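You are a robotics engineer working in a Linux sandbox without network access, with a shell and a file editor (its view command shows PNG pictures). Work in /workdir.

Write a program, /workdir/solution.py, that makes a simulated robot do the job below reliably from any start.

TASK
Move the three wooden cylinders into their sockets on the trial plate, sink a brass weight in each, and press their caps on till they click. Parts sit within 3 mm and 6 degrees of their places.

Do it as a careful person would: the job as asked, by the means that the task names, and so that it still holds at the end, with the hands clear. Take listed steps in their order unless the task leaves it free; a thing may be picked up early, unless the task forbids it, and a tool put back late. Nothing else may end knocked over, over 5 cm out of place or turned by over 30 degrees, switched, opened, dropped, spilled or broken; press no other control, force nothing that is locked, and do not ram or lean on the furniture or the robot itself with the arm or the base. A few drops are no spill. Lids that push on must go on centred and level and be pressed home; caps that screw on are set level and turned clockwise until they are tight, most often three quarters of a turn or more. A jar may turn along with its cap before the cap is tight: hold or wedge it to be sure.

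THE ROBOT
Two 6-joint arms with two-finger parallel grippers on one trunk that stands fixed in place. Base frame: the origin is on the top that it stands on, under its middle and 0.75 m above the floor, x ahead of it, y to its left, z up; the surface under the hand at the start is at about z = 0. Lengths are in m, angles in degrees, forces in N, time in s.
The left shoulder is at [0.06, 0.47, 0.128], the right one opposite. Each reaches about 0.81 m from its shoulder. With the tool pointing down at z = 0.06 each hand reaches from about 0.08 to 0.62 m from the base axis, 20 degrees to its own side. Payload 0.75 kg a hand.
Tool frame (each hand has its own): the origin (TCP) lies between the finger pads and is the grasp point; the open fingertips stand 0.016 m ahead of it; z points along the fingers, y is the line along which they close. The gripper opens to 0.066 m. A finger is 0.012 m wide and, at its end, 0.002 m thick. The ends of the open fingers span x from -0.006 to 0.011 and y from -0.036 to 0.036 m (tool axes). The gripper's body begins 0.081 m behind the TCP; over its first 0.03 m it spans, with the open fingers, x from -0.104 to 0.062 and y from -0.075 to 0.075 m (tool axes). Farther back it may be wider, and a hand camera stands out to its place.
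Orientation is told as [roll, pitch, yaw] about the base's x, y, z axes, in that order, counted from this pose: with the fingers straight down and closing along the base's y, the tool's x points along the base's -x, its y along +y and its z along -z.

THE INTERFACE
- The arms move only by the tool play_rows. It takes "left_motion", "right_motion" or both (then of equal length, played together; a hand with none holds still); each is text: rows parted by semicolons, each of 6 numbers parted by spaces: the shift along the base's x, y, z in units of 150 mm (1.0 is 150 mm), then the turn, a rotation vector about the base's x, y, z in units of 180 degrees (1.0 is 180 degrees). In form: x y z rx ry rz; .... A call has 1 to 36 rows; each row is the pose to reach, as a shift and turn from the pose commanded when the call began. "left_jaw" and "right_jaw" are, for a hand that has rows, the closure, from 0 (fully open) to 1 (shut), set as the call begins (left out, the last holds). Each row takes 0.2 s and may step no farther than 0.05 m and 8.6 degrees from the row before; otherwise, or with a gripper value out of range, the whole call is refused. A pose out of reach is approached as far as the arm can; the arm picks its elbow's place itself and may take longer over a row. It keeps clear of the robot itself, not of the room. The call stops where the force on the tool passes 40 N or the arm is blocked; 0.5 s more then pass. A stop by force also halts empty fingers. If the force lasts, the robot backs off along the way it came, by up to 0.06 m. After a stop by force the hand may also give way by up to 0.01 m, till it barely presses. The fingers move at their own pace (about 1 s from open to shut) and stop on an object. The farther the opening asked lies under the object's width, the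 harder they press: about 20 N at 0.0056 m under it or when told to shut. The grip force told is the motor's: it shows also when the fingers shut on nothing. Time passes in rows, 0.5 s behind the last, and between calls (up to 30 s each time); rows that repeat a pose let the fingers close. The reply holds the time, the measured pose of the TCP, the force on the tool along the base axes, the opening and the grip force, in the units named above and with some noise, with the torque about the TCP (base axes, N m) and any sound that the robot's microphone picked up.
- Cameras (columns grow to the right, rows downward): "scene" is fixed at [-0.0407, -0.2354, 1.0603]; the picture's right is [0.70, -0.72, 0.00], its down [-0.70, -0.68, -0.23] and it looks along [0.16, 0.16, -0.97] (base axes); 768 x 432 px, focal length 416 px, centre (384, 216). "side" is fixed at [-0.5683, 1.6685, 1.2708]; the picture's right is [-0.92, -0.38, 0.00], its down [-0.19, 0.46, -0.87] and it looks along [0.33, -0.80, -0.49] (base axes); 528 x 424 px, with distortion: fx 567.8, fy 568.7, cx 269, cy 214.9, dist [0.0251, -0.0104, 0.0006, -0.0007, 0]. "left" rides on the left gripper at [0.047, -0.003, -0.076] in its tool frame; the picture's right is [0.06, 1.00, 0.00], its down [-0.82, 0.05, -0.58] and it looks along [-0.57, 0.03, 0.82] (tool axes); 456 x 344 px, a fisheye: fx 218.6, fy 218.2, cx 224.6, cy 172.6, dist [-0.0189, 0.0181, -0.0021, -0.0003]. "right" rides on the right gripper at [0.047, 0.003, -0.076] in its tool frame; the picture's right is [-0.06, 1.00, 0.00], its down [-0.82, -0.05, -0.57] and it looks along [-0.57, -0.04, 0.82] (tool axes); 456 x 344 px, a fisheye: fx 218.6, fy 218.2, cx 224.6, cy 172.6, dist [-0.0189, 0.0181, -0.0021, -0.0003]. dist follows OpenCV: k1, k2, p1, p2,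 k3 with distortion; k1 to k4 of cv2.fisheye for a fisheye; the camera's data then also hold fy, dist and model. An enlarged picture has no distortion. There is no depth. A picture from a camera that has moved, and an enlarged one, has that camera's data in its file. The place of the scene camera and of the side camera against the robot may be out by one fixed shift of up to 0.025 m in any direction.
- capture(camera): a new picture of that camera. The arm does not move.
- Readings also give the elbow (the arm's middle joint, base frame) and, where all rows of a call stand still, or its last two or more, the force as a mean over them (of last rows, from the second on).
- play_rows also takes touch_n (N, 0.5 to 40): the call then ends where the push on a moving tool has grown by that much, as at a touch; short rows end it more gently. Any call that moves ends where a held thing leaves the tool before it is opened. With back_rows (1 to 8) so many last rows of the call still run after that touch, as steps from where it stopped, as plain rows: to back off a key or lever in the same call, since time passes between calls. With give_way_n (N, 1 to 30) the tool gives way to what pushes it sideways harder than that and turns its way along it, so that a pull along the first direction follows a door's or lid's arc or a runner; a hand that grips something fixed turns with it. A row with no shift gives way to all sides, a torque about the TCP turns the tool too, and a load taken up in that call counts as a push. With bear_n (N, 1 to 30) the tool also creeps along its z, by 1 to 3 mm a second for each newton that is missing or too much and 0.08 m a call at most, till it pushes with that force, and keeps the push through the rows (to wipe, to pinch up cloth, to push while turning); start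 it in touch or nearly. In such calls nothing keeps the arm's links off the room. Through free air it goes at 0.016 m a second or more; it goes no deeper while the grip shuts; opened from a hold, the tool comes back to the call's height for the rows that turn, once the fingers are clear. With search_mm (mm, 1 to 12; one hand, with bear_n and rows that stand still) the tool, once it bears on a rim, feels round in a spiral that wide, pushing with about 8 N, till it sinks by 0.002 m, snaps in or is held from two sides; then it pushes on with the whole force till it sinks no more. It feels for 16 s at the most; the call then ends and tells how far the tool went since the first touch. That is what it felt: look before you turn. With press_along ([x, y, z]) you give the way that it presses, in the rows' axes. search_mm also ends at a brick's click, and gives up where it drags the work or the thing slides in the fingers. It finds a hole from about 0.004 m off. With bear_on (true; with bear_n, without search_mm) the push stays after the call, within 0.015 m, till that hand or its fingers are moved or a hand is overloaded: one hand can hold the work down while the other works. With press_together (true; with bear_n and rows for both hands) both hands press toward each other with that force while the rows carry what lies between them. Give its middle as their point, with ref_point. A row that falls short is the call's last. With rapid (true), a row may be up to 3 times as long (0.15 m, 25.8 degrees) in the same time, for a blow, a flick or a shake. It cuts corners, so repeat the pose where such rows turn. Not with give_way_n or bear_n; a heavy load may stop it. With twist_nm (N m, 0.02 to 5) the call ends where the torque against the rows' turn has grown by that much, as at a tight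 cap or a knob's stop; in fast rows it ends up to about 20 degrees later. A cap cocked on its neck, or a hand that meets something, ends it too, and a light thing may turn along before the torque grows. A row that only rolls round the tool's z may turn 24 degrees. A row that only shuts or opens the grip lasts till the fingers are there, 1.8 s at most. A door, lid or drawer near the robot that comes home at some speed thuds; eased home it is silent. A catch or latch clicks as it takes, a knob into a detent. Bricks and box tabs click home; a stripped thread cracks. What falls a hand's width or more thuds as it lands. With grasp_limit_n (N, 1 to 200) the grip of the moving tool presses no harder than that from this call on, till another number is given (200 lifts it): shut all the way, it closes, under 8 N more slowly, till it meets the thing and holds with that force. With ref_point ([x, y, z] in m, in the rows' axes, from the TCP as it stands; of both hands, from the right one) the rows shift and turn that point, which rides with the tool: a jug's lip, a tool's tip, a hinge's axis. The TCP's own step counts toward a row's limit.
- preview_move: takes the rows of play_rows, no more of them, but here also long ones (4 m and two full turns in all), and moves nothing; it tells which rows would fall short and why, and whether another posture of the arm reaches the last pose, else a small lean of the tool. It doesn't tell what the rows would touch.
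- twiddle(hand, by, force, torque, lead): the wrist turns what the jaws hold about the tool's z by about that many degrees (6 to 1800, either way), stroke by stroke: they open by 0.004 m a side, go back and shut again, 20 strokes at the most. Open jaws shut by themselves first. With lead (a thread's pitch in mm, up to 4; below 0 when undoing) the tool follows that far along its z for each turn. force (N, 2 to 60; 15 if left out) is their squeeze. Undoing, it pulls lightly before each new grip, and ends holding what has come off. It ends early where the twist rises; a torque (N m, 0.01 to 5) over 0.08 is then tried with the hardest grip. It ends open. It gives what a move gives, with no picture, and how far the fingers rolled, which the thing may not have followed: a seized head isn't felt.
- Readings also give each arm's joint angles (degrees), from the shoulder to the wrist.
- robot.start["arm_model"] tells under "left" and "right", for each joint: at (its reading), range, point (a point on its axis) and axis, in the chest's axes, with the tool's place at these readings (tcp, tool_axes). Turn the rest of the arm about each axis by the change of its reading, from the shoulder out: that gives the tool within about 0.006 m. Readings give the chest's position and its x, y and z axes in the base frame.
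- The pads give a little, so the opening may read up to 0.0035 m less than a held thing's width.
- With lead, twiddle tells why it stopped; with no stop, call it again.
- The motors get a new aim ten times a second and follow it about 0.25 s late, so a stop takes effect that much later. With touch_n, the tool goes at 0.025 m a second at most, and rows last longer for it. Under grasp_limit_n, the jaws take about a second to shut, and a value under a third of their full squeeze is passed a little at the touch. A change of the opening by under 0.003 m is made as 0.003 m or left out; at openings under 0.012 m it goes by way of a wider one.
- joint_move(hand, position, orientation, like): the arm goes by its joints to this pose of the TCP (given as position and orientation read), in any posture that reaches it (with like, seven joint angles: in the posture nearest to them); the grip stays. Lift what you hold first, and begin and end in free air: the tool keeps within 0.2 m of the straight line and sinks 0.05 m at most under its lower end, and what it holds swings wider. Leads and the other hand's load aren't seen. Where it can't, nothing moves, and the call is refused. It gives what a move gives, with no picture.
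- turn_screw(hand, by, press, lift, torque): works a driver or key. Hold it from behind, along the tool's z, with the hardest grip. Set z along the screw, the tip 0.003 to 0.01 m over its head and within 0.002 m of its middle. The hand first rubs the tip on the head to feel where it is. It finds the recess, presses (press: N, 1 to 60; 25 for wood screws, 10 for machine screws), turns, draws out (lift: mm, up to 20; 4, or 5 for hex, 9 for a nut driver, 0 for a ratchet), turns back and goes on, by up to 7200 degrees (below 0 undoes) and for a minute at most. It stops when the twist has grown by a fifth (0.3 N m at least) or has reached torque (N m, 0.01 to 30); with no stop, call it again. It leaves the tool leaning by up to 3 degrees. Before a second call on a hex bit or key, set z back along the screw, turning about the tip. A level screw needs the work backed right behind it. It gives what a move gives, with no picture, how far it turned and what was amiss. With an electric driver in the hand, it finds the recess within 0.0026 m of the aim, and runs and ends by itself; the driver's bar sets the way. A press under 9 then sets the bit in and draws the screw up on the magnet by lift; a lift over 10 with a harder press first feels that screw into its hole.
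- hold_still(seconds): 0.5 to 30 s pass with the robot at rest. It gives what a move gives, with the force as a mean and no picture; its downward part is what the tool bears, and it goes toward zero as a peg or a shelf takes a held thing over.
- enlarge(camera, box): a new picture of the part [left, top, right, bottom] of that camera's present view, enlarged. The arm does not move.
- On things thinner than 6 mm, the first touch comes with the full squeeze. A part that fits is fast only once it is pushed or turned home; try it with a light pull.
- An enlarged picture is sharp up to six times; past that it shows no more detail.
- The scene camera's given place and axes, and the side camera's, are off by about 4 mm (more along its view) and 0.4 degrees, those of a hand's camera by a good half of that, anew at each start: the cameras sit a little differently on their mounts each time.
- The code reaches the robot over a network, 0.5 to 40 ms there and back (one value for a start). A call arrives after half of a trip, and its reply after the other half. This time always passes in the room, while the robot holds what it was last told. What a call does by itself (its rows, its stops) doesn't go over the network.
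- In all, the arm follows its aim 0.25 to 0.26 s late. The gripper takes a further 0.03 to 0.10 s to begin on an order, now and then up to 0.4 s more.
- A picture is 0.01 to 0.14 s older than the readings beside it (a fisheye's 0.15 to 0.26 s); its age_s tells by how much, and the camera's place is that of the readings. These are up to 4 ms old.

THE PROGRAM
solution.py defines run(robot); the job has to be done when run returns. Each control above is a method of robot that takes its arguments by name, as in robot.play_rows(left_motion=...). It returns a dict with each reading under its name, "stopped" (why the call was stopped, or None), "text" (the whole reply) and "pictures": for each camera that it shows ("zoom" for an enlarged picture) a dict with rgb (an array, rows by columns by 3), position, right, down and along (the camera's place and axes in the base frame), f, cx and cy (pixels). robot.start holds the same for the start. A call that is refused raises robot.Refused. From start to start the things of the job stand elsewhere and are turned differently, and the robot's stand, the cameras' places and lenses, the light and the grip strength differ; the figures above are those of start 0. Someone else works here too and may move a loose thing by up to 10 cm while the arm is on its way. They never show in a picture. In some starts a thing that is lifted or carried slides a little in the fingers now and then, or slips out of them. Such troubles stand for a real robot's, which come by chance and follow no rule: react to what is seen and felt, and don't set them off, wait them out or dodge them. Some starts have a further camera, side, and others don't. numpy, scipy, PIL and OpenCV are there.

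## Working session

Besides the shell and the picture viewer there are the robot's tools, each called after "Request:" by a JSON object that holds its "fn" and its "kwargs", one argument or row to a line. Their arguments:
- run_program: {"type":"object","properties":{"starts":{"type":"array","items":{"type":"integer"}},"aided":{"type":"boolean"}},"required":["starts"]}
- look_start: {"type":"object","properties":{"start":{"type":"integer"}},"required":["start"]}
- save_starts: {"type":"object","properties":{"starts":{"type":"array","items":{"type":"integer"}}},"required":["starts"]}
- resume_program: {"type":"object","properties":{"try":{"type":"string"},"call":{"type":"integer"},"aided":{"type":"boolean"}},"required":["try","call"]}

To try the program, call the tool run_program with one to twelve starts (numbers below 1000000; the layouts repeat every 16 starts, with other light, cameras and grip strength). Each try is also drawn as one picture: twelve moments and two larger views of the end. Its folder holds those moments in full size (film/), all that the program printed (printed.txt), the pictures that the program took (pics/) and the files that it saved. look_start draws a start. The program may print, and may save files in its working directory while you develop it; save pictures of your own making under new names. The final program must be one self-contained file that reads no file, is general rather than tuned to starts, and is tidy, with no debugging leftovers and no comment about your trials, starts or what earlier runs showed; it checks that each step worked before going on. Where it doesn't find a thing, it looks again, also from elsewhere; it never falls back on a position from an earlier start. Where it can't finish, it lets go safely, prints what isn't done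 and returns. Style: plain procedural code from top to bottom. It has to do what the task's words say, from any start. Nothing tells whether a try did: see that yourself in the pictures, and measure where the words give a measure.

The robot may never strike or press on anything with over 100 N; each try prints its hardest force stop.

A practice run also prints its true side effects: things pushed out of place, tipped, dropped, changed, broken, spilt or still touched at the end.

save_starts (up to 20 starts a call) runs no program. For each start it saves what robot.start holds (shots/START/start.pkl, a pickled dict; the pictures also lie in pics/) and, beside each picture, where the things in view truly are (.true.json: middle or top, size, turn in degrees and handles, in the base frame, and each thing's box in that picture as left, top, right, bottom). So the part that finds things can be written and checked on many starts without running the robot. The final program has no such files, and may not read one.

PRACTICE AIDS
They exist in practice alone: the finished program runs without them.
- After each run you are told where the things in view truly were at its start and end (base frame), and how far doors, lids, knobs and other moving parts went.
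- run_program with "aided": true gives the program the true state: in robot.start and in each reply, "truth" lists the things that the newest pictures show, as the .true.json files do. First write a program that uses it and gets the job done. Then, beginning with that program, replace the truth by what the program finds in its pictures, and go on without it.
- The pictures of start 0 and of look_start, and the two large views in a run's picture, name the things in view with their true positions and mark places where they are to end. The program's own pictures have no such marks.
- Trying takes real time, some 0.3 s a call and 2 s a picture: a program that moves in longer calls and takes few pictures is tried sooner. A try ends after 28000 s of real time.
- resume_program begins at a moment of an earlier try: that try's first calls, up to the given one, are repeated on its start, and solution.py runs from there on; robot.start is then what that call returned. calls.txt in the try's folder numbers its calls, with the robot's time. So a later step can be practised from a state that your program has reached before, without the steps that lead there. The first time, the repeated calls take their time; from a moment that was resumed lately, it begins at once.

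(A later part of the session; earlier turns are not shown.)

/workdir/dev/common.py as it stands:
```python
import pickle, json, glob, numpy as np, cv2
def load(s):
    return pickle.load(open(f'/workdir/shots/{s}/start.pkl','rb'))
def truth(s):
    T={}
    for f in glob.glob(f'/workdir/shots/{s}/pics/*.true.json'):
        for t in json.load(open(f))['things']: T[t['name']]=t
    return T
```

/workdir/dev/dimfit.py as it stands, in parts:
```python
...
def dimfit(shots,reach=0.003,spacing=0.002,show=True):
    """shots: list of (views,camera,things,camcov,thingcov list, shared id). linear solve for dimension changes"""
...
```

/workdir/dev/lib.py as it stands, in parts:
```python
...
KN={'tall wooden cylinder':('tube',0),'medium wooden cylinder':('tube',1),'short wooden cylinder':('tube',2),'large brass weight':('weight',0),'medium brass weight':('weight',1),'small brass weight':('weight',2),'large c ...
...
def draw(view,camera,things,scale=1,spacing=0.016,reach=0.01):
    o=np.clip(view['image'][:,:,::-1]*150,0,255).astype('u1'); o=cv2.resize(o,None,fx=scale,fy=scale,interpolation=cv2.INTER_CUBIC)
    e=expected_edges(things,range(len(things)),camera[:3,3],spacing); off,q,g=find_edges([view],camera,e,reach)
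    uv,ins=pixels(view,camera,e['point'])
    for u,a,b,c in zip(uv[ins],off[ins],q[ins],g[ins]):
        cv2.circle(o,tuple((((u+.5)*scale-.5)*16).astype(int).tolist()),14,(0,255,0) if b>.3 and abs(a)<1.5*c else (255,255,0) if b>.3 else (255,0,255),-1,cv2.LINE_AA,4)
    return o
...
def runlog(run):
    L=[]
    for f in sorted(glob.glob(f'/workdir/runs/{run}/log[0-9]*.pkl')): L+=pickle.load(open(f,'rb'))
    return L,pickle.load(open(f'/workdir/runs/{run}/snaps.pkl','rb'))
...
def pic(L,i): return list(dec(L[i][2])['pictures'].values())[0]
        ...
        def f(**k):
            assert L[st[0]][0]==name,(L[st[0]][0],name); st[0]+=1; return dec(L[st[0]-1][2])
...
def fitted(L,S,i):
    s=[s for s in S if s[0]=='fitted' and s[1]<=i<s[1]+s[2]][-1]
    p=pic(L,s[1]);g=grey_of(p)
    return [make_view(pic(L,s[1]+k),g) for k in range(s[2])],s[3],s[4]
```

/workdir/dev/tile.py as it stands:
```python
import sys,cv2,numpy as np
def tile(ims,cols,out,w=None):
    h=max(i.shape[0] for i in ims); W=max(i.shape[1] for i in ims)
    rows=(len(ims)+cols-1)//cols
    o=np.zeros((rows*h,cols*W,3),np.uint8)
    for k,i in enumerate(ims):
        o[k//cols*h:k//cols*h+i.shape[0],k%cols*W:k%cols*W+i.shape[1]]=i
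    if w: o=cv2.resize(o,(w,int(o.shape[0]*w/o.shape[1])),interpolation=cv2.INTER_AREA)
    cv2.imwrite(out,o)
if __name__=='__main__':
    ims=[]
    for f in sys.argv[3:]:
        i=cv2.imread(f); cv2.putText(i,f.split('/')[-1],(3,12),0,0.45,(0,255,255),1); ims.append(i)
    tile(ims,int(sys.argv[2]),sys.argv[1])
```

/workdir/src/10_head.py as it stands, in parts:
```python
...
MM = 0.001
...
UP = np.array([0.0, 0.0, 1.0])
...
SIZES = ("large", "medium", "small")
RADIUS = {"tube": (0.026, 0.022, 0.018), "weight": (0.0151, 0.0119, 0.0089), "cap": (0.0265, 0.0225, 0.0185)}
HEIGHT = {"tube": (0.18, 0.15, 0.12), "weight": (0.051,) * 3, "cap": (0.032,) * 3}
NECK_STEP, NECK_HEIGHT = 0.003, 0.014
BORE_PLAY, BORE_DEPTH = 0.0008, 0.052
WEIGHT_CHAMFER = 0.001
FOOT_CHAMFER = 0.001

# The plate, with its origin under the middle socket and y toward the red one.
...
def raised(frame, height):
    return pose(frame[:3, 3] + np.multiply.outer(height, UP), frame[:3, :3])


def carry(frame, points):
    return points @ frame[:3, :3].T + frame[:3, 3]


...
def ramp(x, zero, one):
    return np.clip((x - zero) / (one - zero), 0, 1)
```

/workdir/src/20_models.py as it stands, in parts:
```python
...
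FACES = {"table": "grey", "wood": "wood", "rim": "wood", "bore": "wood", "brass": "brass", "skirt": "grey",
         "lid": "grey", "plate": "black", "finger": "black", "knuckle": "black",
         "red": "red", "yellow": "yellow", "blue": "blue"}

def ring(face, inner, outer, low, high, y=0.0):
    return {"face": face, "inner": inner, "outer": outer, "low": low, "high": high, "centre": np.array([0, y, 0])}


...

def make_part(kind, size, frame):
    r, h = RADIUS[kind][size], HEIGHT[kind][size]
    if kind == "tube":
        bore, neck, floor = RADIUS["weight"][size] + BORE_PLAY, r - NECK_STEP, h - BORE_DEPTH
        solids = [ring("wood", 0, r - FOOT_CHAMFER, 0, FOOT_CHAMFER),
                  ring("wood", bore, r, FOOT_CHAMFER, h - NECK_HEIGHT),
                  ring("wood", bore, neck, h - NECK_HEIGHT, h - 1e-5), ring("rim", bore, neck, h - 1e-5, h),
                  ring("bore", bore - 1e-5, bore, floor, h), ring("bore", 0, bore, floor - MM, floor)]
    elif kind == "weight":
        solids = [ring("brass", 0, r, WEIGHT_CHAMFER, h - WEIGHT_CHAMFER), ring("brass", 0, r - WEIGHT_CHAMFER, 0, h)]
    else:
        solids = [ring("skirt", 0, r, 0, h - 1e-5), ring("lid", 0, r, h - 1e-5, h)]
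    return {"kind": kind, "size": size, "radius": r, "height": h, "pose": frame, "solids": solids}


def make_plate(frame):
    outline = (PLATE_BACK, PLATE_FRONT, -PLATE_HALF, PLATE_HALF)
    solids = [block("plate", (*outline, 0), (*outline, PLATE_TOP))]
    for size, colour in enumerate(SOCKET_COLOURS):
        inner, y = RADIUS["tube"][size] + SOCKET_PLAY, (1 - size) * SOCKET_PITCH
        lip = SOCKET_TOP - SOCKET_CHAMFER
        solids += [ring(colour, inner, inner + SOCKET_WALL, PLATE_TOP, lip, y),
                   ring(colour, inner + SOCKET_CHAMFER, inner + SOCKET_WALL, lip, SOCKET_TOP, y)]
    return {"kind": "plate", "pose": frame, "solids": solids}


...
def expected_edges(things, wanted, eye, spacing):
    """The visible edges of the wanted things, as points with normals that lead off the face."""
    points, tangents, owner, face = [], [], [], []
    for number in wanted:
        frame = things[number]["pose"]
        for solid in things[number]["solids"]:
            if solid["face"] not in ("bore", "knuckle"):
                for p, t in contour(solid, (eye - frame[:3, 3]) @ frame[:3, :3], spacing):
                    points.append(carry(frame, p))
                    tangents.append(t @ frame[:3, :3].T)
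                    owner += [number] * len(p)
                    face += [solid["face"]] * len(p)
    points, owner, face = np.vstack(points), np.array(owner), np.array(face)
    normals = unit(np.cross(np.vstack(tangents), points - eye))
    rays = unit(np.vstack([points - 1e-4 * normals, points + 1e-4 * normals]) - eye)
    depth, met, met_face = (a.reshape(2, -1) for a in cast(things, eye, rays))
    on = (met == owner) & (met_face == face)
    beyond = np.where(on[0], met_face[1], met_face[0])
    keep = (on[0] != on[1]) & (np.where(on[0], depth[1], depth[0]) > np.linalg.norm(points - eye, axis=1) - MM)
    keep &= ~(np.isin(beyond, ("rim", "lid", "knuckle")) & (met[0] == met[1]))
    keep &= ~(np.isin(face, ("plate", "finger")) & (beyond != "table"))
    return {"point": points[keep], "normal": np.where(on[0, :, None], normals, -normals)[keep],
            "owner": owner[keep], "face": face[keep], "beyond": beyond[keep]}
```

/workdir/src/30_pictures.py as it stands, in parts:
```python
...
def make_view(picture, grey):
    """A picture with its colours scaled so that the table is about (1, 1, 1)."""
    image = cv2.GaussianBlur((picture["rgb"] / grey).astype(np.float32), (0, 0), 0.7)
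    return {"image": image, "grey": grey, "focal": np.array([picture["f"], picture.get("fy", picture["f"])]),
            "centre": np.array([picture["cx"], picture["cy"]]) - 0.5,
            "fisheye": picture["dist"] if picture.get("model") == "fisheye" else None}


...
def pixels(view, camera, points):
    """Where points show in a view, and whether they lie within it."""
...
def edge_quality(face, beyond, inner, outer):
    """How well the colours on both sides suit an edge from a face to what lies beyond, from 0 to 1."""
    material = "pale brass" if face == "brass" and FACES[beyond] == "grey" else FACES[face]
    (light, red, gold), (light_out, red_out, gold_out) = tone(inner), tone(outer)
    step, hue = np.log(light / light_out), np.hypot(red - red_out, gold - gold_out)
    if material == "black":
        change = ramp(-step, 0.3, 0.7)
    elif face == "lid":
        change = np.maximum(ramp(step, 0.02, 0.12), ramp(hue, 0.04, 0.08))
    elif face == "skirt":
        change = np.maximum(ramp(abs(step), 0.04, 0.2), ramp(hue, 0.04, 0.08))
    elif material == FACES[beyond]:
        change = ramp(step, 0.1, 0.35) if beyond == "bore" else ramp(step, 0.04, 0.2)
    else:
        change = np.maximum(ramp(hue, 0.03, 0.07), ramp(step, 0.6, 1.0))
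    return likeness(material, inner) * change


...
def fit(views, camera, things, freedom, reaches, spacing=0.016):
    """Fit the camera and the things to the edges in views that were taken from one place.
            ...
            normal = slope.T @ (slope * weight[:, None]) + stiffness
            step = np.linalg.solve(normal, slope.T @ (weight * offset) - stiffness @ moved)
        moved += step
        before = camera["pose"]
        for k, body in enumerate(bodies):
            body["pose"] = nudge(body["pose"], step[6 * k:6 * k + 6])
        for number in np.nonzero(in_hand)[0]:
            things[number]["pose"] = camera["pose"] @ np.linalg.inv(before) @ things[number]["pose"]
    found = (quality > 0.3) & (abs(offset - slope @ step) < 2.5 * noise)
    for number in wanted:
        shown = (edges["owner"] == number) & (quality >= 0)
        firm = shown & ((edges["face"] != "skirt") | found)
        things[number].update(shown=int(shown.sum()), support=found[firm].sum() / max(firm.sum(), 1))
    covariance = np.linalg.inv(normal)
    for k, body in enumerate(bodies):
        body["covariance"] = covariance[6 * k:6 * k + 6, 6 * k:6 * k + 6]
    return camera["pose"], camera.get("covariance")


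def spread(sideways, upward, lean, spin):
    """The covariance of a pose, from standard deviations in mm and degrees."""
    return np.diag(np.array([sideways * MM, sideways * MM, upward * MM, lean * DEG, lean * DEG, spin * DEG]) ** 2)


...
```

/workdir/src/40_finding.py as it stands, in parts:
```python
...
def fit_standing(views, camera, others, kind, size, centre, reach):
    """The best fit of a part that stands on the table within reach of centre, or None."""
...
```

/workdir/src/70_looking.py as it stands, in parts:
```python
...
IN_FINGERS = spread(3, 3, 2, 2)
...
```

View /workdir/tmp/o.png

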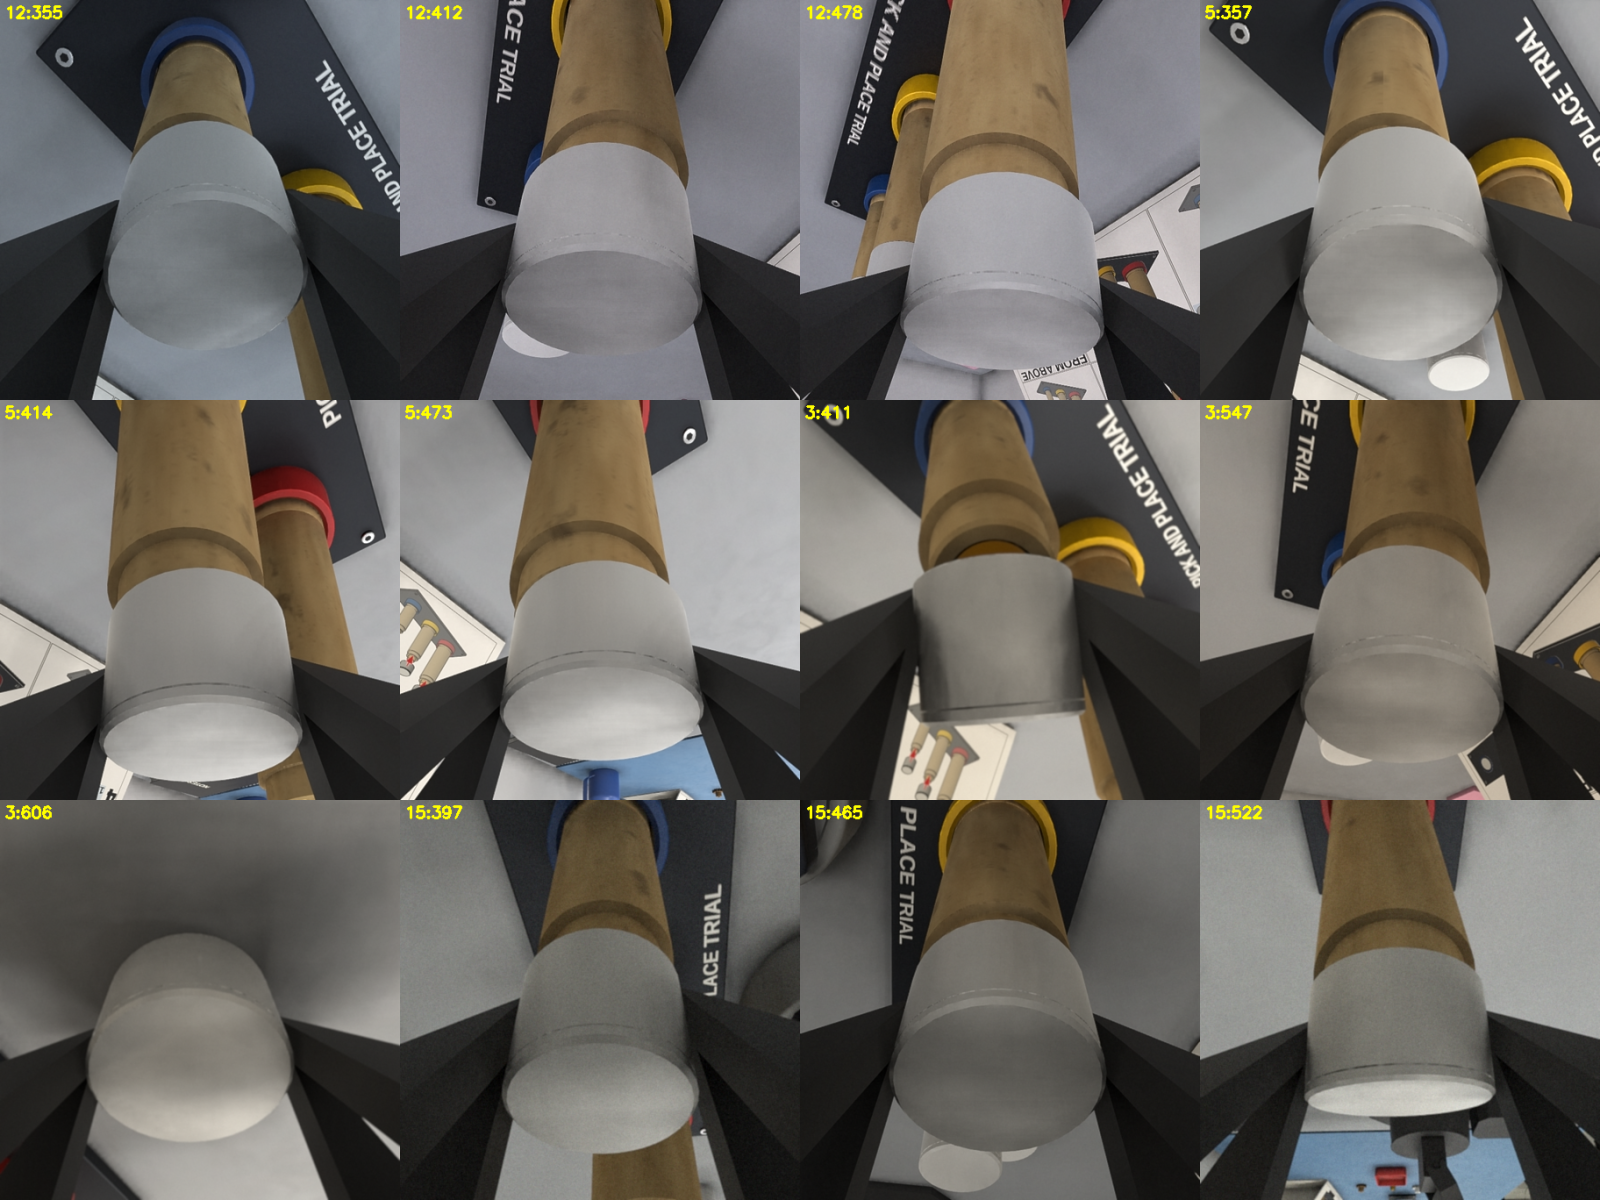

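```bash
cd /workdir && cp -r src tmp/src_011 && python - <<'E'
import re
p='src/10_head.py';s=open(p).read()
s=s.replace('''BORE_PLAY, BORE_DEPTH = 0.0008, 0.052
WEIGHT_CHAMFER = 0.001
FOOT_CHAMFER = 0.001
''','''BORE_PLAY, BORE_DEPTH = 0.0008, 0.0377
CHAMFER = 0.001
''')
open(p,'w').write(s)
p='src/20_models.py';s=open(p).read()
a=s.index('FACES = ');b=s.index('def ring(')
s=s[:a]+'''FACES = {"table": "grey", "wood": "wood", "shoulder": "wood", "rim": "wood", "bore": "wood",
         "brass": "brass", "crown": "brass", "skirt": "grey", "lid": "grey",
         "plate": "black", "finger": "black", "knuckle": "black", "red": "red", "yellow": "yellow", "blue": "blue"}
FLATS = ("shoulder", "rim", "crown", "lid")
FILM = 1e-5


'''+s[b:]
a=s.index('def make_part(');b=s.index('def make_plate(')
s=s[:a]+'''def make_part(kind, size, frame):
    r, h = RADIUS[kind][size], HEIGHT[kind][size]
    if kind == "tube":
        bore, neck, shoulder, floor = RADIUS["weight"][size] + BORE_PLAY, r - NECK_STEP, h - NECK_HEIGHT, h - BORE_DEPTH
        solids = [ring("wood", 0, r - CHAMFER, 0, CHAMFER), ring("wood", bore, r, CHAMFER, shoulder),
                  ring("shoulder", neck, r, shoulder, shoulder + FILM), ring("wood", bore, neck, shoulder, h - CHAMFER),
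                  ring("rim", bore + CHAMFER, neck - CHAMFER, h, h + FILM),
                  ring("bore", bore - FILM, bore + CHAMFER, floor, h), ring("bore", 0, bore, floor - MM, floor)]
    elif kind == "weight":
        solids = [ring("brass", 0, r - CHAMFER, 0, h), ring("brass", 0, r, CHAMFER, h - CHAMFER),
                  ring("crown", 0, r - CHAMFER, h, h + FILM)]
    else:
        solids = [ring("skirt", 0, r - CHAMFER, CHAMFER, h), ring("skirt", 0, r, 0, h - CHAMFER),
                  ring("lid", 0, r - CHAMFER, h, h + FILM)]
    return {"kind": kind, "size": size, "radius": r, "height": h, "pose": frame, "solids": solids}


'''+s[b:]
s=s.replace('''    keep &= ~(np.isin(beyond, ("rim", "lid", "knuckle")) & (met[0] == met[1]))
''','''    keep &= ~(np.isin(beyond, (*FLATS, "knuckle")) & (met[0] == met[1]))
    keep &= ~(np.isin(face, ("brass", "skirt")) & (beyond == "finger"))
''')
open(p,'w').write(s)
p='src/30_pictures.py';s=open(p).read()
s=s.replace('''    elif face == "lid":
        change = np.maximum(ramp(step, 0.02, 0.12), ramp(hue, 0.04, 0.08))
    elif face == "skirt":
        change = np.maximum(ramp(abs(step), 0.04, 0.2), ramp(hue, 0.04, 0.08))
    elif material == FACES[beyond]:
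        change = ramp(step, 0.1, 0.35) if beyond == "bore" else ramp(step, 0.04, 0.2)
''','''    elif face == "lid":
        change = np.maximum(ramp(np.maximum(step, -0.5 * step), 0.02, 0.12), ramp(hue, 0.04, 0.08))
    elif face == "skirt":
        change = np.maximum(ramp(abs(step), 0.04, 0.2), ramp(hue, 0.04, 0.08))
    elif material == FACES[beyond]:
        change = ramp(step, 0.1, 0.35) if beyond == "bore" else ramp(abs(step), 0.03, 0.15)
''')
open(p,'w').write(s)
E
cd dev && cat > t12.py <<'E'
# dims from hand zooms
from dimfit import *
def remake(t):
    return dict(t,solids=make_part(t['kind'],t['size'],t['pose'])['solids']) if 'radius' in t else dict(t)
shots=[];ims=[]
for run in ('011_start12','011_start5','011_start3','011_start15'):
    L,S=runlog(run);seen=set()
    for s in S:
        if s[0]=='fitted' and s[2]==2:
            h=[t for t in s[4] if t.get('in_hand') and t['kind']!='fingers']
            key=(h[0]['kind'],h[0]['size']) if h else s[1]
            if (h[0]['kind'] if h else 'none')!=sys.argv[1] or key in seen: continue
            seen.add(key)
            v,c,th=fitted(L,S,s[1]);th=[remake(t) for t in th]
            for t in th:
                if t['kind']=='weight' and t.get('placed'): t['pose']=raised(t['pose'],0.0143)
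            fr={'camera':spread(2,2,.5,.5),**{n:IN_FINGERS if t.get('in_hand') else spread(2,.3,.05,.5) for n,t in enumerate(th[:-1])}}
            c,_=fit(v,c,th,fr,(0.02,0.012,0.008,0.005,0.004))
            shots.append((v,c,th,fr['camera'],[fr.get(n) for n in range(len(th))],(run,s[1])))
            ims.append(draw(v[1],c,th,1.4,reach=0.005))
dimfit(shots,0.005,0.006)
tile(ims[::max(len(ims)//6,1)][:6],3,'/workdir/tmp/o.png',1700)
E
python t12.py none; python t12.py cap;python t12.py weight
```

```text
22343 0.057096955747546585 back +0.30(0.06); cap0_R+0.0 +0.41(0.05); cap0_R-0.0 +0.43(0.05); cap0_R-1.0 +0.71(0.05); cap1_R+0.0 +0.44(0.03); cap1_R-0.0 +0.42(0.03); cap1_R-1.0 +0.61(0.03); cap2_R+0.0 +0.22(0.03); cap2_R-0.0 +0.21(0.03); cap2_R-1.0 +0.32(0.03); cap_z0.0 -0.79(0.30); cap_zH-0.0 -0.79(0.27); cap_zH-1.0 -0.85(0.27); front -0.30(0.05); half+1 -0.76(0.16); half-1 +0.04(0.16); pitch0 -0.05(0.10); pitch2 +0.18(0.10); ptop +1.05(0.06); ringr0_1.0 -0.23(0.04); ringr0_6.4 +0.07(0.03); ringr1_1.0 -0.10(0.03); ringr1_6.4 +0.10(0.03); ringr2_1.0 -0.13(0.03); ringr2_2.5 -0.15(0.44); ringr2_6.4 -0.00(0.03); stop +0.77(0.06); tube0_R+0.0 +0.05(0.05); tube0_R-0.0 +0.06(0.05); tube0_R-1.0 +0.28(0.80); tube0_R-3.0 +0.01(0.05); tube0_R-4.0 +0.10(0.04); tube0_bore +0.11(0.03); tube1_R+0.0 +0.05(0.04); tube1_R-0.0 +0.04(0.04); tube1_R-3.0 +0.01(0.03); tube1_R-4.0 +0.14(0.03); tube1_R-8.3 +0.15(0.09); tube1_bore +0.07(0.03); tube2_R+0.0 +0.12(0.04); tube2_R-0.0 +0.12(0.04); tube2_R-3.0 +0.07(0.03); tube2_R-4.0 +0.18(0.03); tube2_bore +0.09(0.02); tube_z0.0 +1.77(0.81); tube_z1.0 +0.17(0.46); tube_zH-0.0 -0.01(0.27); tube_zH-1.0 -0.15(0.27); tube_zH-14.0 -0.18(0.28); tube_zH-38.7 +0.00(2.00); weight0_R+0.0 -0.08(0.04); weight0_R-0.0 -0.09(0.04); weight0_R-1.0 -0.16(0.04); weight0_bore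 -0.05(0.04); weight1_R+0.0 -0.02(0.03); weight1_R-0.0 -0.01(0.03); weight1_R-1.0 -0.18(0.03); weight1_bore -0.02(0.04); weight2_R+0.0 +0.02(0.03); weight2_R-0.0 +0.05(0.03); weight2_R-1.0 -0.13(0.03); weight2_bore +0.03(0.04); weight_z0.0 +0.77(0.49); weight_z1.0 +1.00(0.46); weight_zH-0.0 +1.27(0.40); weight_zH-1.0 +0.76(0.40)
3217 0.036072213122706316 back +0.30(0.15); cap0_R+0.0 +0.87(0.80); cap0_R-0.0 +0.71(0.72); cap0_R-1.0 +0.95(0.73); cap1_R+0.0 +0.57(0.10); cap1_R-0.0 +0.59(0.10); cap1_R-1.0 +0.50(0.09); cap2_R+0.0 +0.34(0.09); cap2_R-0.0 +0.31(0.08); cap2_R-1.0 +0.31(0.08); cap_z0.0 +0.04(0.67); cap_zH-0.0 +0.24(0.61); cap_zH-1.0 +0.06(0.61); front -0.48(0.14); half+1 -1.18(0.73); half-1 -0.31(0.40); pitch0 +0.13(0.70); pitch2 -0.03(0.26); ptop +1.62(0.17); ringr0_1.0 +0.03(0.19); ringr0_6.4 -0.05(0.12); ringr1_1.0 -0.04(0.09); ringr1_2.5 -0.27(0.15); ringr1_6.4 +0.19(0.08); ringr2_1.0 -0.14(0.08); ringr2_6.4 +0.02(0.07); stop +1.00(0.20); tube0_R+0.0 +0.19(0.26); tube0_R-0.0 +0.22(0.26); tube0_R-3.0 +0.11(0.24); tube1_R+0.0 +0.14(0.12); tube1_R-0.0 +0.14(0.12); tube1_R-3.0 +0.09(0.11); tube2_R+0.0 +0.12(0.10); tube2_R-0.0 +0.10(0.10); tube2_R-3.0 +0.01(0.08); tube_z1.0 -0.17(1.81); tube_zH-14.0 +0.20(0.61)
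4617 0.0230439070281273 back +0.21(0.12); cap1_R+0.0 -0.47(0.21); cap1_R-0.0 -0.46(0.21); cap1_R-1.0 -0.03(0.19); cap2_R+0.0 +0.08(0.39); cap2_R-0.0 -0.01(0.36); cap2_R-1.0 +0.87(0.42); cap_z0.0 +2.86(1.07); cap_zH-0.0 -0.33(0.92); cap_zH-1.0 -0.81(0.95); front -0.44(0.12); half+1 -1.17(0.39); half-1 -1.42(0.45); pitch0 -0.13(0.26); pitch2 +0.20(0.20); ptop +0.94(0.16); ringr0_1.0 +0.77(0.12); ringr0_6.4 +0.15(0.09); ringr1_1.0 -0.02(0.08); ringr1_2.5 +0.13(0.11); ringr1_6.4 +0.16(0.07); ringr2_1.0 +0.41(0.18); ringr2_6.4 +0.05(0.07); stop +0.17(0.17); tube0_R+0.0 +0.01(0.15); tube0_R-0.0 +0.00(0.15); tube0_R-3.0 -0.06(0.13); tube0_R-4.0 -0.01(0.13); tube0_bore +0.07(0.10); tube1_R+0.0 -0.01(0.12); tube1_R-0.0 -0.02(0.12); tube1_R-3.0 -0.05(0.10); tube1_R-4.0 -0.02(0.10); tube1_bore +0.06(0.07); tube2_R+0.0 +0.05(0.10); tube2_R-0.0 +0.04(0.10); tube2_R-3.0 -0.01(0.09); tube2_R-4.0 +0.02(0.08); tube2_bore +0.09(0.06); tube_z1.0 +0.18(1.99); tube_zH-0.0 -0.01(0.62); tube_zH-1.0 +0.05(0.63); tube_zH-14.0 +0.04(0.68); tube_zH-37.7 -0.00(2.00); weight0_R+0.0 -0.04(0.07); weight0_R-0.0 -0.09(0.07); weight0_R-1.0 -0.10(0.06); weight0_bore +0.08(0.11); weight1_R+0.0 -0.27(0.11); weight1_R-0.0 -0.04(0.10); weight1_R-1.0 -0.05(0.09); weight1_bore -0.00(0.13); weight2_R+0.0 +0.14(0.10); weight2_R-0.0 +0.08(0.10); weight2_R-1.0 +0.01(0.09); weight2_bore +0.12(0.21); weight_z0.0 +0.21(0.78); weight_z1.0 +0.32(0.77); weight_zH-0.0 +0.07(0.64); weight_zH-1.0 +0.09(0.64)
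```

View /workdir/tmp/o.png

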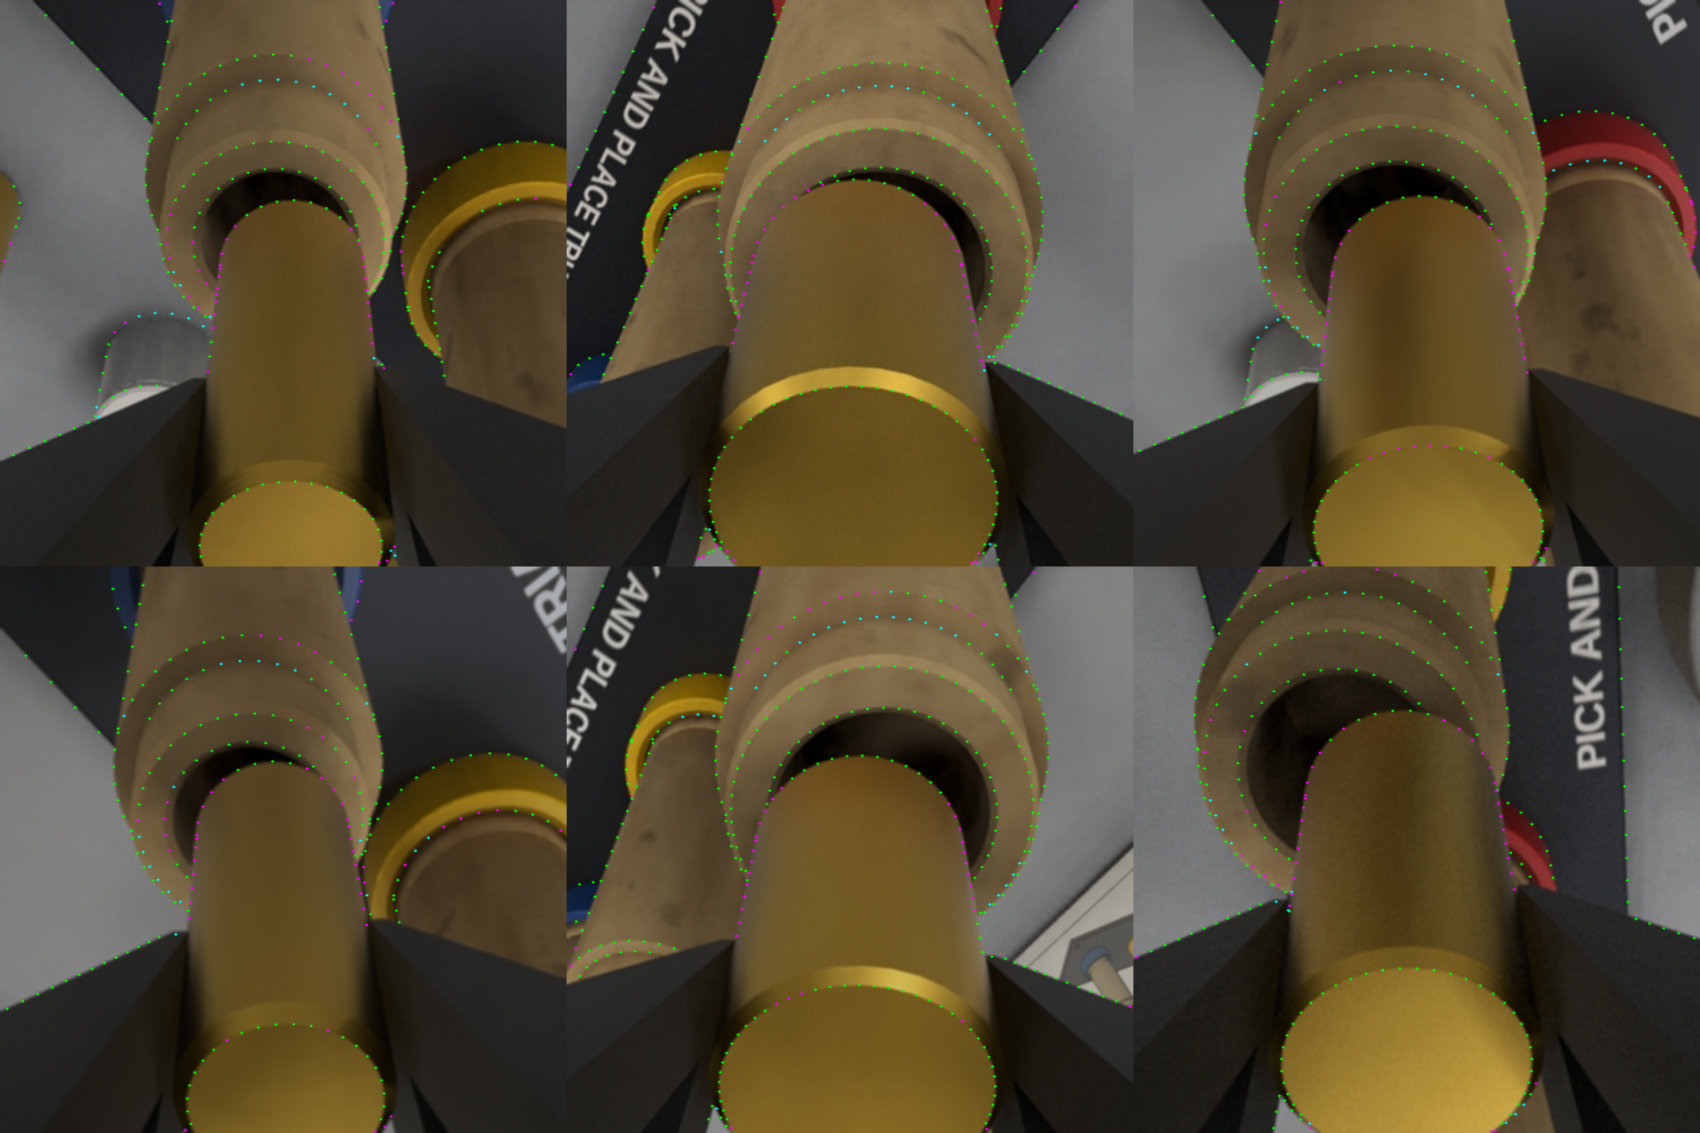

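```bash
cd /workdir && sed -i 's/"cap": (0.0265, 0.0225, 0.0185)/"cap": (0.0267, 0.0227, 0.0187)/' src/10_head.py && for r in 011_start7 011_start15 011_start3; do echo $r; grep -h " spot [twc]" runs/$r/notes.txt | sed -E 's/ +/ /g'; done; cd dev; cat > t13.py <<'E'
from lib import *
ims=[]
for run in sys.argv[2:]:
    L,S=runlog(run);idx=[int(l[1:].split()[0]) for l in open(f'/workdir/runs/{run}/notes.txt') if ' spot '+sys.argv[1] in l]
    for i in idx[:6]:
        o=cv2.resize(pic(L,i)['rgb'][:,:,::-1],(384,216),interpolation=cv2.INTER_AREA);cv2.putText(o,f'{run[9:]}:{i}',(5,20),0,.6,(0,255,255),2);ims.append(o)
print(pic(L,i)['rgb'].shape,pic(L,i)['f'])
tile(ims,4,'/workdir/tmp/o.png',1536)
E
python t13.py weight 011_start7 011_start15 011_start3
```

```text
011_start7
[5 6s] spot tube [0.42 0.211] [0.31 0.66 0.9 ] [0.25, 0.9, 0.33]
[6 6s] spot tube [ 0.315 -0.452] [0.88 0.73 0.38] [0.9, 0.32, 0.29]
[7 6s] spot tube [0.165 0.334] [0. 0.01 0.74] [None, 0.2, 0.91]
[8 6s] spot weight [0.141 0.028] [0.93 1. 0.97] [0.23, 0.5, 0.64]
[9 6s] spot weight [0.234 0.163] [0.99 1. 0.81] [0.48, 0.42, 0.42]
[10 6s] spot weight [ 0.27 -0.326] [0. 0.43 0.96] [None, 0.33, 0.9]
[11 6s] spot weight [0.174 0.361] [0.46 0.52 0.28] [None, None, None]
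[12 6s] spot weight [0.462 0.235] [0.3 0.46 0.45] [None, None, None]
[13 6s] spot weight [ 0.513 -0.035] [0.23 0.38 0.42] [None, None, None]
[14 6s] spot cap [ 0.327 -0.344] [1. 0.78 0.43] [1.0, 0.45, 0.45]
[15 6s] spot cap [ 0.141 -0.275] [0.42 0.65 1. ] [0.33, 0.45, 1.0]
[16 6s] spot cap [0.441 0.013] [0.71 1. 0.72] [0.55, 0.99, 0.58]
[20 12s] spot weight [ 0.27 -0.329] [0.03 0.35 0.91] [None, 0.46, 1.0]
[21 12s] spot weight [0.234 0.16 ] [0.74 0.04 0.02] [0.53, 0.45, 0.35]
[22 12s] spot weight [ 0.276 -0.362] [0.2 0.51 0.46] [None, 0.46, 0.55]
[23 12s] spot weight [ 0.267 -0.293] [0.12 0.34 0.49] [None, 0.44, 1.0]
[25 12s] spot weight [0.234 0.169] [0.41 0.86 1. ] [None, 0.33, 0.35]
[26 12s] spot weight [ 0.273 -0.329] [0.01 0.44 0.93] [None, 0.33, 0.9]
[27 12s] spot weight [0.174 0.361] [0.36 0.5 0.32] [None, None, None]
[28 12s] spot weight [ 0.522 -0.035] [0.2 0.34 0.42] [None, None, None]
[33 20s] spot weight [0.234 0.16 ] [0.86 1. 0.96] [0.95, 0.47, 0.43]
[34 20s] spot weight [ 0.27 -0.326] [0. 0.22 0.9 ] [None, 0.33, 0.97]
[36 20s] spot weight [0.177 0.358] [0.56 0.5 0.26] [None, None, None]
[37 20s] spot weight [ 0.516 -0.035] [0.25 0.39 0.41] [None, None, None]
011_start15
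[5 4s] spot tube [ 0.213 -0.107] [0.29 0.98 0.74] [0.21, 1.0, 0.26]
[6 4s] spot tube [ 0.201 -0.341] [0.95 0.84 0.16] [0.93, 0.3, 0.29]
[7 4s] spot tube [0.183 0.247] [0. 0.03 0.78] [None, 0.16, 0.99]
[8 4s] spot weight [ 0.237 -0.467] [0.58 0.77 1. ] [0.31, 0.94, 0.4]
[9 4s] spot weight [0.249 0.007] [0.84 1. 0.88] [0.43, 0.44, 0.5]
[10 4s] spot weight [ 0.291 -0.314] [0.04 0.54 1. ] [None, 0.34, 0.93]
[11 4s] spot weight [ 0.327 -0.023] [0.27 0.52 0.59] [None, 0.23, 0.46]
[12 4s] spot weight [0.186 0.268] [0.56 0.51 0.17] [None, None, None]
[13 4s] spot weight [ 0.204 -0.392] [0.15 0.2 0.37] [None, None, None]
[14 4s] spot cap [ 0.09 -0.278] [0.39 0.65 1. ] [0.32, 0.44, 1.0]
[15 4s] spot cap [ 0.168 -0.257] [1. 0.67 0.47] [1.0, 0.42, 0.35]
[16 4s] spot cap [0.093 0.229] [0.72 1. 0.77] [0.52, 1.0, 0.54]
[20 11s] spot weight [0.231 0.022] [1. 1. 0.56] [0.98, 0.24, 0.36]
011_start3
[5 4s] spot tube [ 0.324 -0.395] [0.95 0.68 0.03] [0.79, 0.33, 0.25]
[6 4s] spot tube [ 0.414 -0.092] [0.48 0.93 0.49] [0.25, 0.91, 0.33]
[7 4s] spot tube [0.423 0.262] [0. 0.02 0.83] [None, 0.2, 0.97]
[8 4s] spot weight [ 0.426 -0.224] [0.41 1. 1. ] [0.37, 1.0, 0.39]
[9 4s] spot weight [ 0.435 -0.179] [0. 0.47 1. ] [None, 0.4, 1.0]
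[10 4s] spot weight [0.201 0.271] [0.95 1. 0.51] [0.89, 0.34, 0.34]
[11 4s] spot cap [ 0.189 -0.368] [0.09 0.73 1. ] [0.25, 0.32, 1.0]
[12 4s] spot cap [ 0.105 -0.302] [1. 0.53 0.09] [1.0, 0.31, 0.38]
[13 4s] spot cap [0.339 0.232] [0.67 1. 0.58] [0.38, 1.0, 0.4]
(432, 768, 3) 3361.9
```

View /workdir/tmp/o.png

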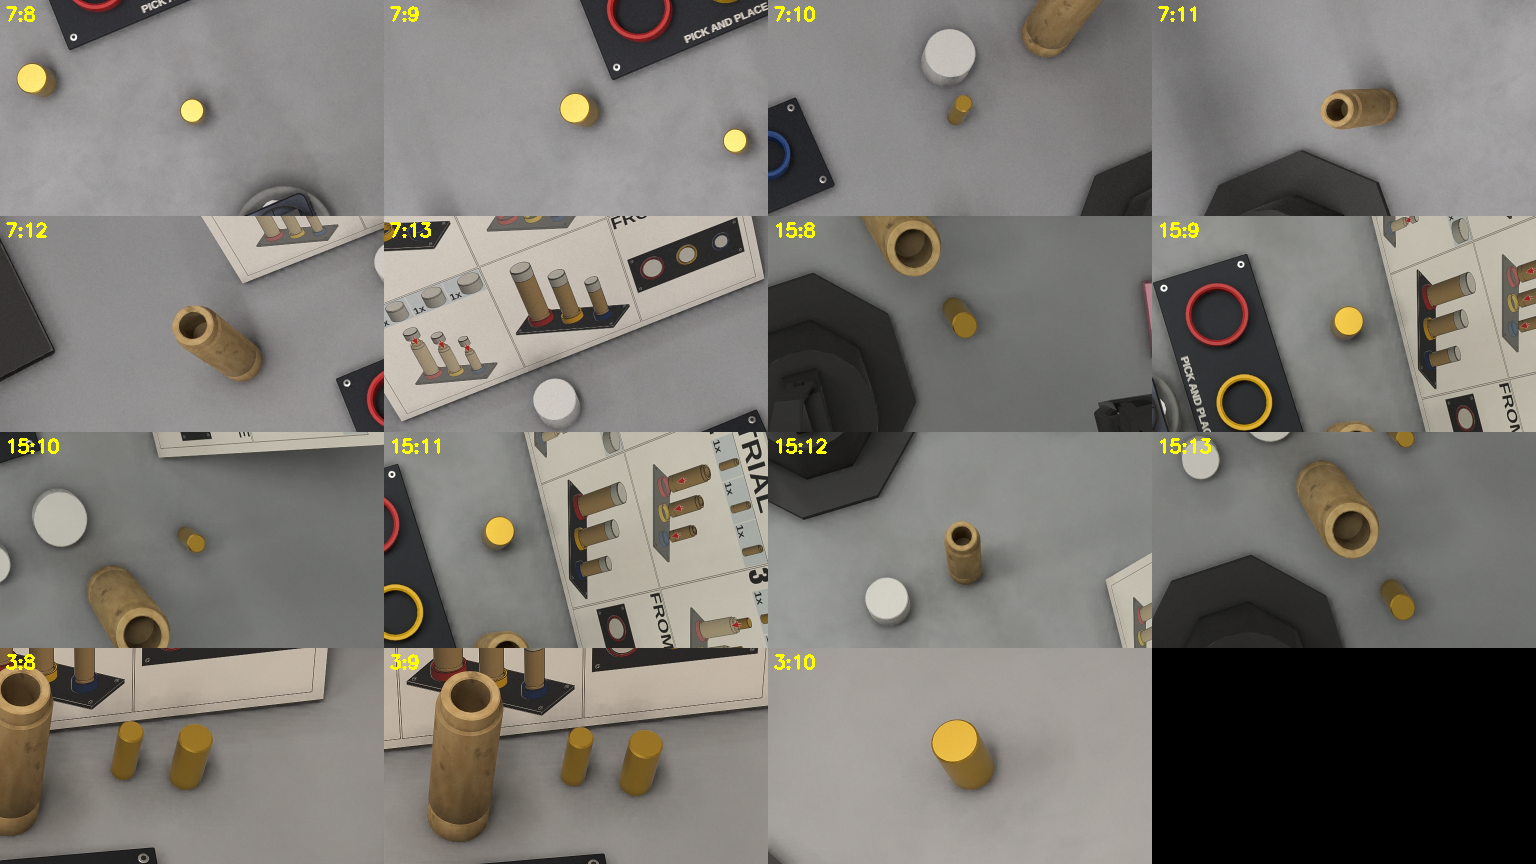

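```bash
cd /workdir/dev; cat > t14.py <<'E'
from lib import *
import re
for run in sys.argv[1:]:
    L,S=runlog(run);o=run+' '
    for l in open(f'/workdir/runs/{run}/notes.txt'):
        m=re.match(r'\[(\d+) \S+ spot (\w+) \[([^\]]*)\]',l)
        if not m: continue
        i,kind,xy=int(m[1]),m[2],np.array(m[3].split(),float)
        job,a,k=[s for s in S if s[0]=='spot_parts' and s[1]<=i][-1][2];view,cam=a[:2]
        z=make_view(pic(L,i),view['grey'])
        fits=[fit_standing([z],cam,[job['plate']],kind,s,np.r_[xy,0],0.03) for s in range(3)]
        T={KN[t['name']]:t for _,_,r in L[:40] for t in r.get('truth',[]) if t['name'] in KN}
        tr=[k[1] for k,t in T.items() if k[0]==kind and np.linalg.norm(t['centre'][:2]-xy)<0.04]
        o+=f" {view['name'][0]}{kind[0]}{tr}"+'/'.join('-' if f is None else '%.0f'%(f['support']*100) for f in fits)
    print(o)
E
python t14.py 011_start7 011_start15 011_start3 011_start5 011_start6 011_start12 010_start21
```

```text
011_start7  st[1]17/69/22 st[0]65/36/34 st[2]-/18/74 sw[1]15/63/47 sw[0]70/38/36 sw[2]-/27/79 sw[]-/20/28 sw[]-/-/- sw[]-/-/- sc[0]80/46/43 sc[2]44/70/79 sc[1]70/79/51 lw[2]-/46/93 lw[0]88/23/25 lw[]-/44/47 lw[2]-/46/95 sw[0]-/29/36 sw[2]-/24/77 sw[]-/-/- sw[]-/-/- rw[0]92/49/44 rw[2]-/32/86 sw[]-/-/- sw[]-/-/-
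011_start15  st[1]24/61/31 st[0]65/31/34 st[2]-/18/67 sw[1]31/81/33 sw[0]55/36/38 sw[2]-/26/84 sw[]-/21/26 sw[]-/-/23 sw[]-/-/- sc[2]37/59/81 sc[0]79/49/41 sc[1]65/95/50 lw[0]83/33/24
011_start3  st[0]67/35/23 st[1]20/74/34 st[]-/19/78 sw[1]30/88/37 sw[1, 2]-/32/90 sw[0]99/28/29 sc[2]37/52/77 sc[0]75/44/36 sc[1]43/86/51
011_start5  st[0]67/30/23 st[1]19/61/31 st[]-/17/64 sw[2]19/33/92 sw[1, 2]24/82/25 sw[0]84/34/38 sc[0]78/44/45 sc[2]40/49/80 sc[1]54/73/44
011_start6  st[0]70/40/26 st[]-/18/71 st[1]17/79/32 sw[1]28/87/33 sw[2]-/33/94 sw[0]90/24/34 sc[2]50/51/81 sc[0]79/46/45 sc[1]55/84/44
011_start12  st[0]71/35/31 st[]9/17/72 st[1]17/78/34 sw[2]-/30/94 sw[1]29/90/38 sw[0]91/35/35 sc[0]89/51/47 sc[2]48/47/86 sc[1]51/90/53
010_start21 
```

```bash
cd /workdir && python - <<'E'
p='src/30_pictures.py';s=open(p).read()
a=s.index('    found = (quality > 0.3)');b=s.index('    covariance = np.linalg.inv(normal)')
s=s[:a]+'''    found = (quality > 0.3) & (abs(offset - slope @ step) < 2.5 * noise + (edges["face"] == "lid") * CHAMFER / distance)
    faint = (edges["face"] == "shoulder") | (edges["face"] == "rim") & (edges["beyond"] == "wood")
    firm = ~faint & ((edges["face"] != "skirt") | (edges["beyond"] != "table"))
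    for number in wanted:
        shown = (edges["owner"] == number) & (quality >= 0) & firm
        things[number].update(shown=int(shown.sum()), support=found[shown].sum() / max(shown.sum(), 1))
'''+s[b:]
open(p,'w').write(s)
E
cd dev; python t14.py 011_start7 011_start15 011_start3 011_start5 011_start6 011_start12
```

```text
011_start7  st[1]19/81/19 st[0]80/32/31 st[2]-/20/84 sw[1]15/63/47 sw[0]70/38/36 sw[2]-/27/79 sw[]-/20/28 sw[]-/-/- sw[]-/-/- sc[0]98/52/51 sc[2]43/91/100 sc[1]91/100/49 lw[2]-/46/93 lw[0]88/23/25 lw[]-/44/47 lw[2]-/46/95 sw[0]-/29/36 sw[2]-/24/77 sw[]-/-/- sw[]-/-/- rw[0]92/49/44 rw[2]-/32/86 sw[]-/-/- sw[]-/-/-
011_start15  st[1]16/64/25 st[0]76/23/27 st[2]-/14/75 sw[1]31/81/33 sw[0]55/36/38 sw[2]-/26/84 sw[]-/21/26 sw[]-/-/23 sw[]-/-/- sc[2]41/74/100 sc[0]100/43/38 sc[1]74/100/43 lw[0]83/33/24
011_start3  st[0]71/28/28 st[1]24/76/30 st[]-/23/82 sw[1]30/88/37 sw[1, 2]-/32/90 sw[0]99/28/29 sc[2]46/67/100 sc[0]98/42/41 sc[1]46/100/43
011_start5  st[0]80/29/25 st[1]13/65/17 st[]-/16/81 sw[2]19/33/92 sw[1, 2]24/82/25 sw[0]84/34/38 sc[0]100/49/49 sc[2]43/61/100 sc[1]76/100/46
011_start6  st[0]71/24/25 st[]-/13/73 st[1]20/86/31 sw[1]28/87/33 sw[2]-/33/94 sw[0]90/24/34 sc[2]57/53/100 sc[0]100/54/46 sc[1]69/100/54
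011_start12  st[0]84/27/21 st[]8/17/85 st[1]20/87/24 sw[2]-/30/94 sw[1]29/90/38 sw[0]91/35/35 sc[0]100/48/38 sc[2]57/74/100 sc[1]57/100/51
```

```bash
cd /workdir/dev; cat > t15.py <<'E'
from lib import *
import re
ims=[]
for a in sys.argv[1:]:
    run,i=a.split(':');i=int(i);L,S=runlog(run)
    l=[l for l in open(f'/workdir/runs/{run}/notes.txt') if l.startswith(f'[{i} ') and ' spot ' in l][0]
    m=re.match(r'\[(\d+) \S+ spot (\w+) \[([^\]]*)\]',l);kind,xy=m[2],np.array(m[3].split(),float)
    job,a,k=[s for s in S if s[0]=='spot_parts' and s[1]<=i][-1][2];view,cam=a[:2]
    z=make_view(pic(L,i),view['grey'])
    f=max((f for f in[fit_standing([z],cam,[job['plate']],kind,s,np.r_[xy,0],0.03) for s in range(3)] if f),key=lambda f:f['support'])
    o=draw(z,cam,[f],3,0.002,0.0015);u=(pixels(z,cam,carry(f['pose'],UP*f['height']*.6))[0]*3).astype(int)
    o=cv2.copyMakeBorder(o,300,300,300,300,0);ims.append(o[u[1]+50:u[1]+550,u[0]+50:u[0]+550])
tile(ims,3,'/workdir/tmp/o.png',1500)
E
python t15.py 011_start15:5 011_start15:9 011_start7:16 011_start5:6 011_start7:8 011_start7:15
```

```text
(no output)
```

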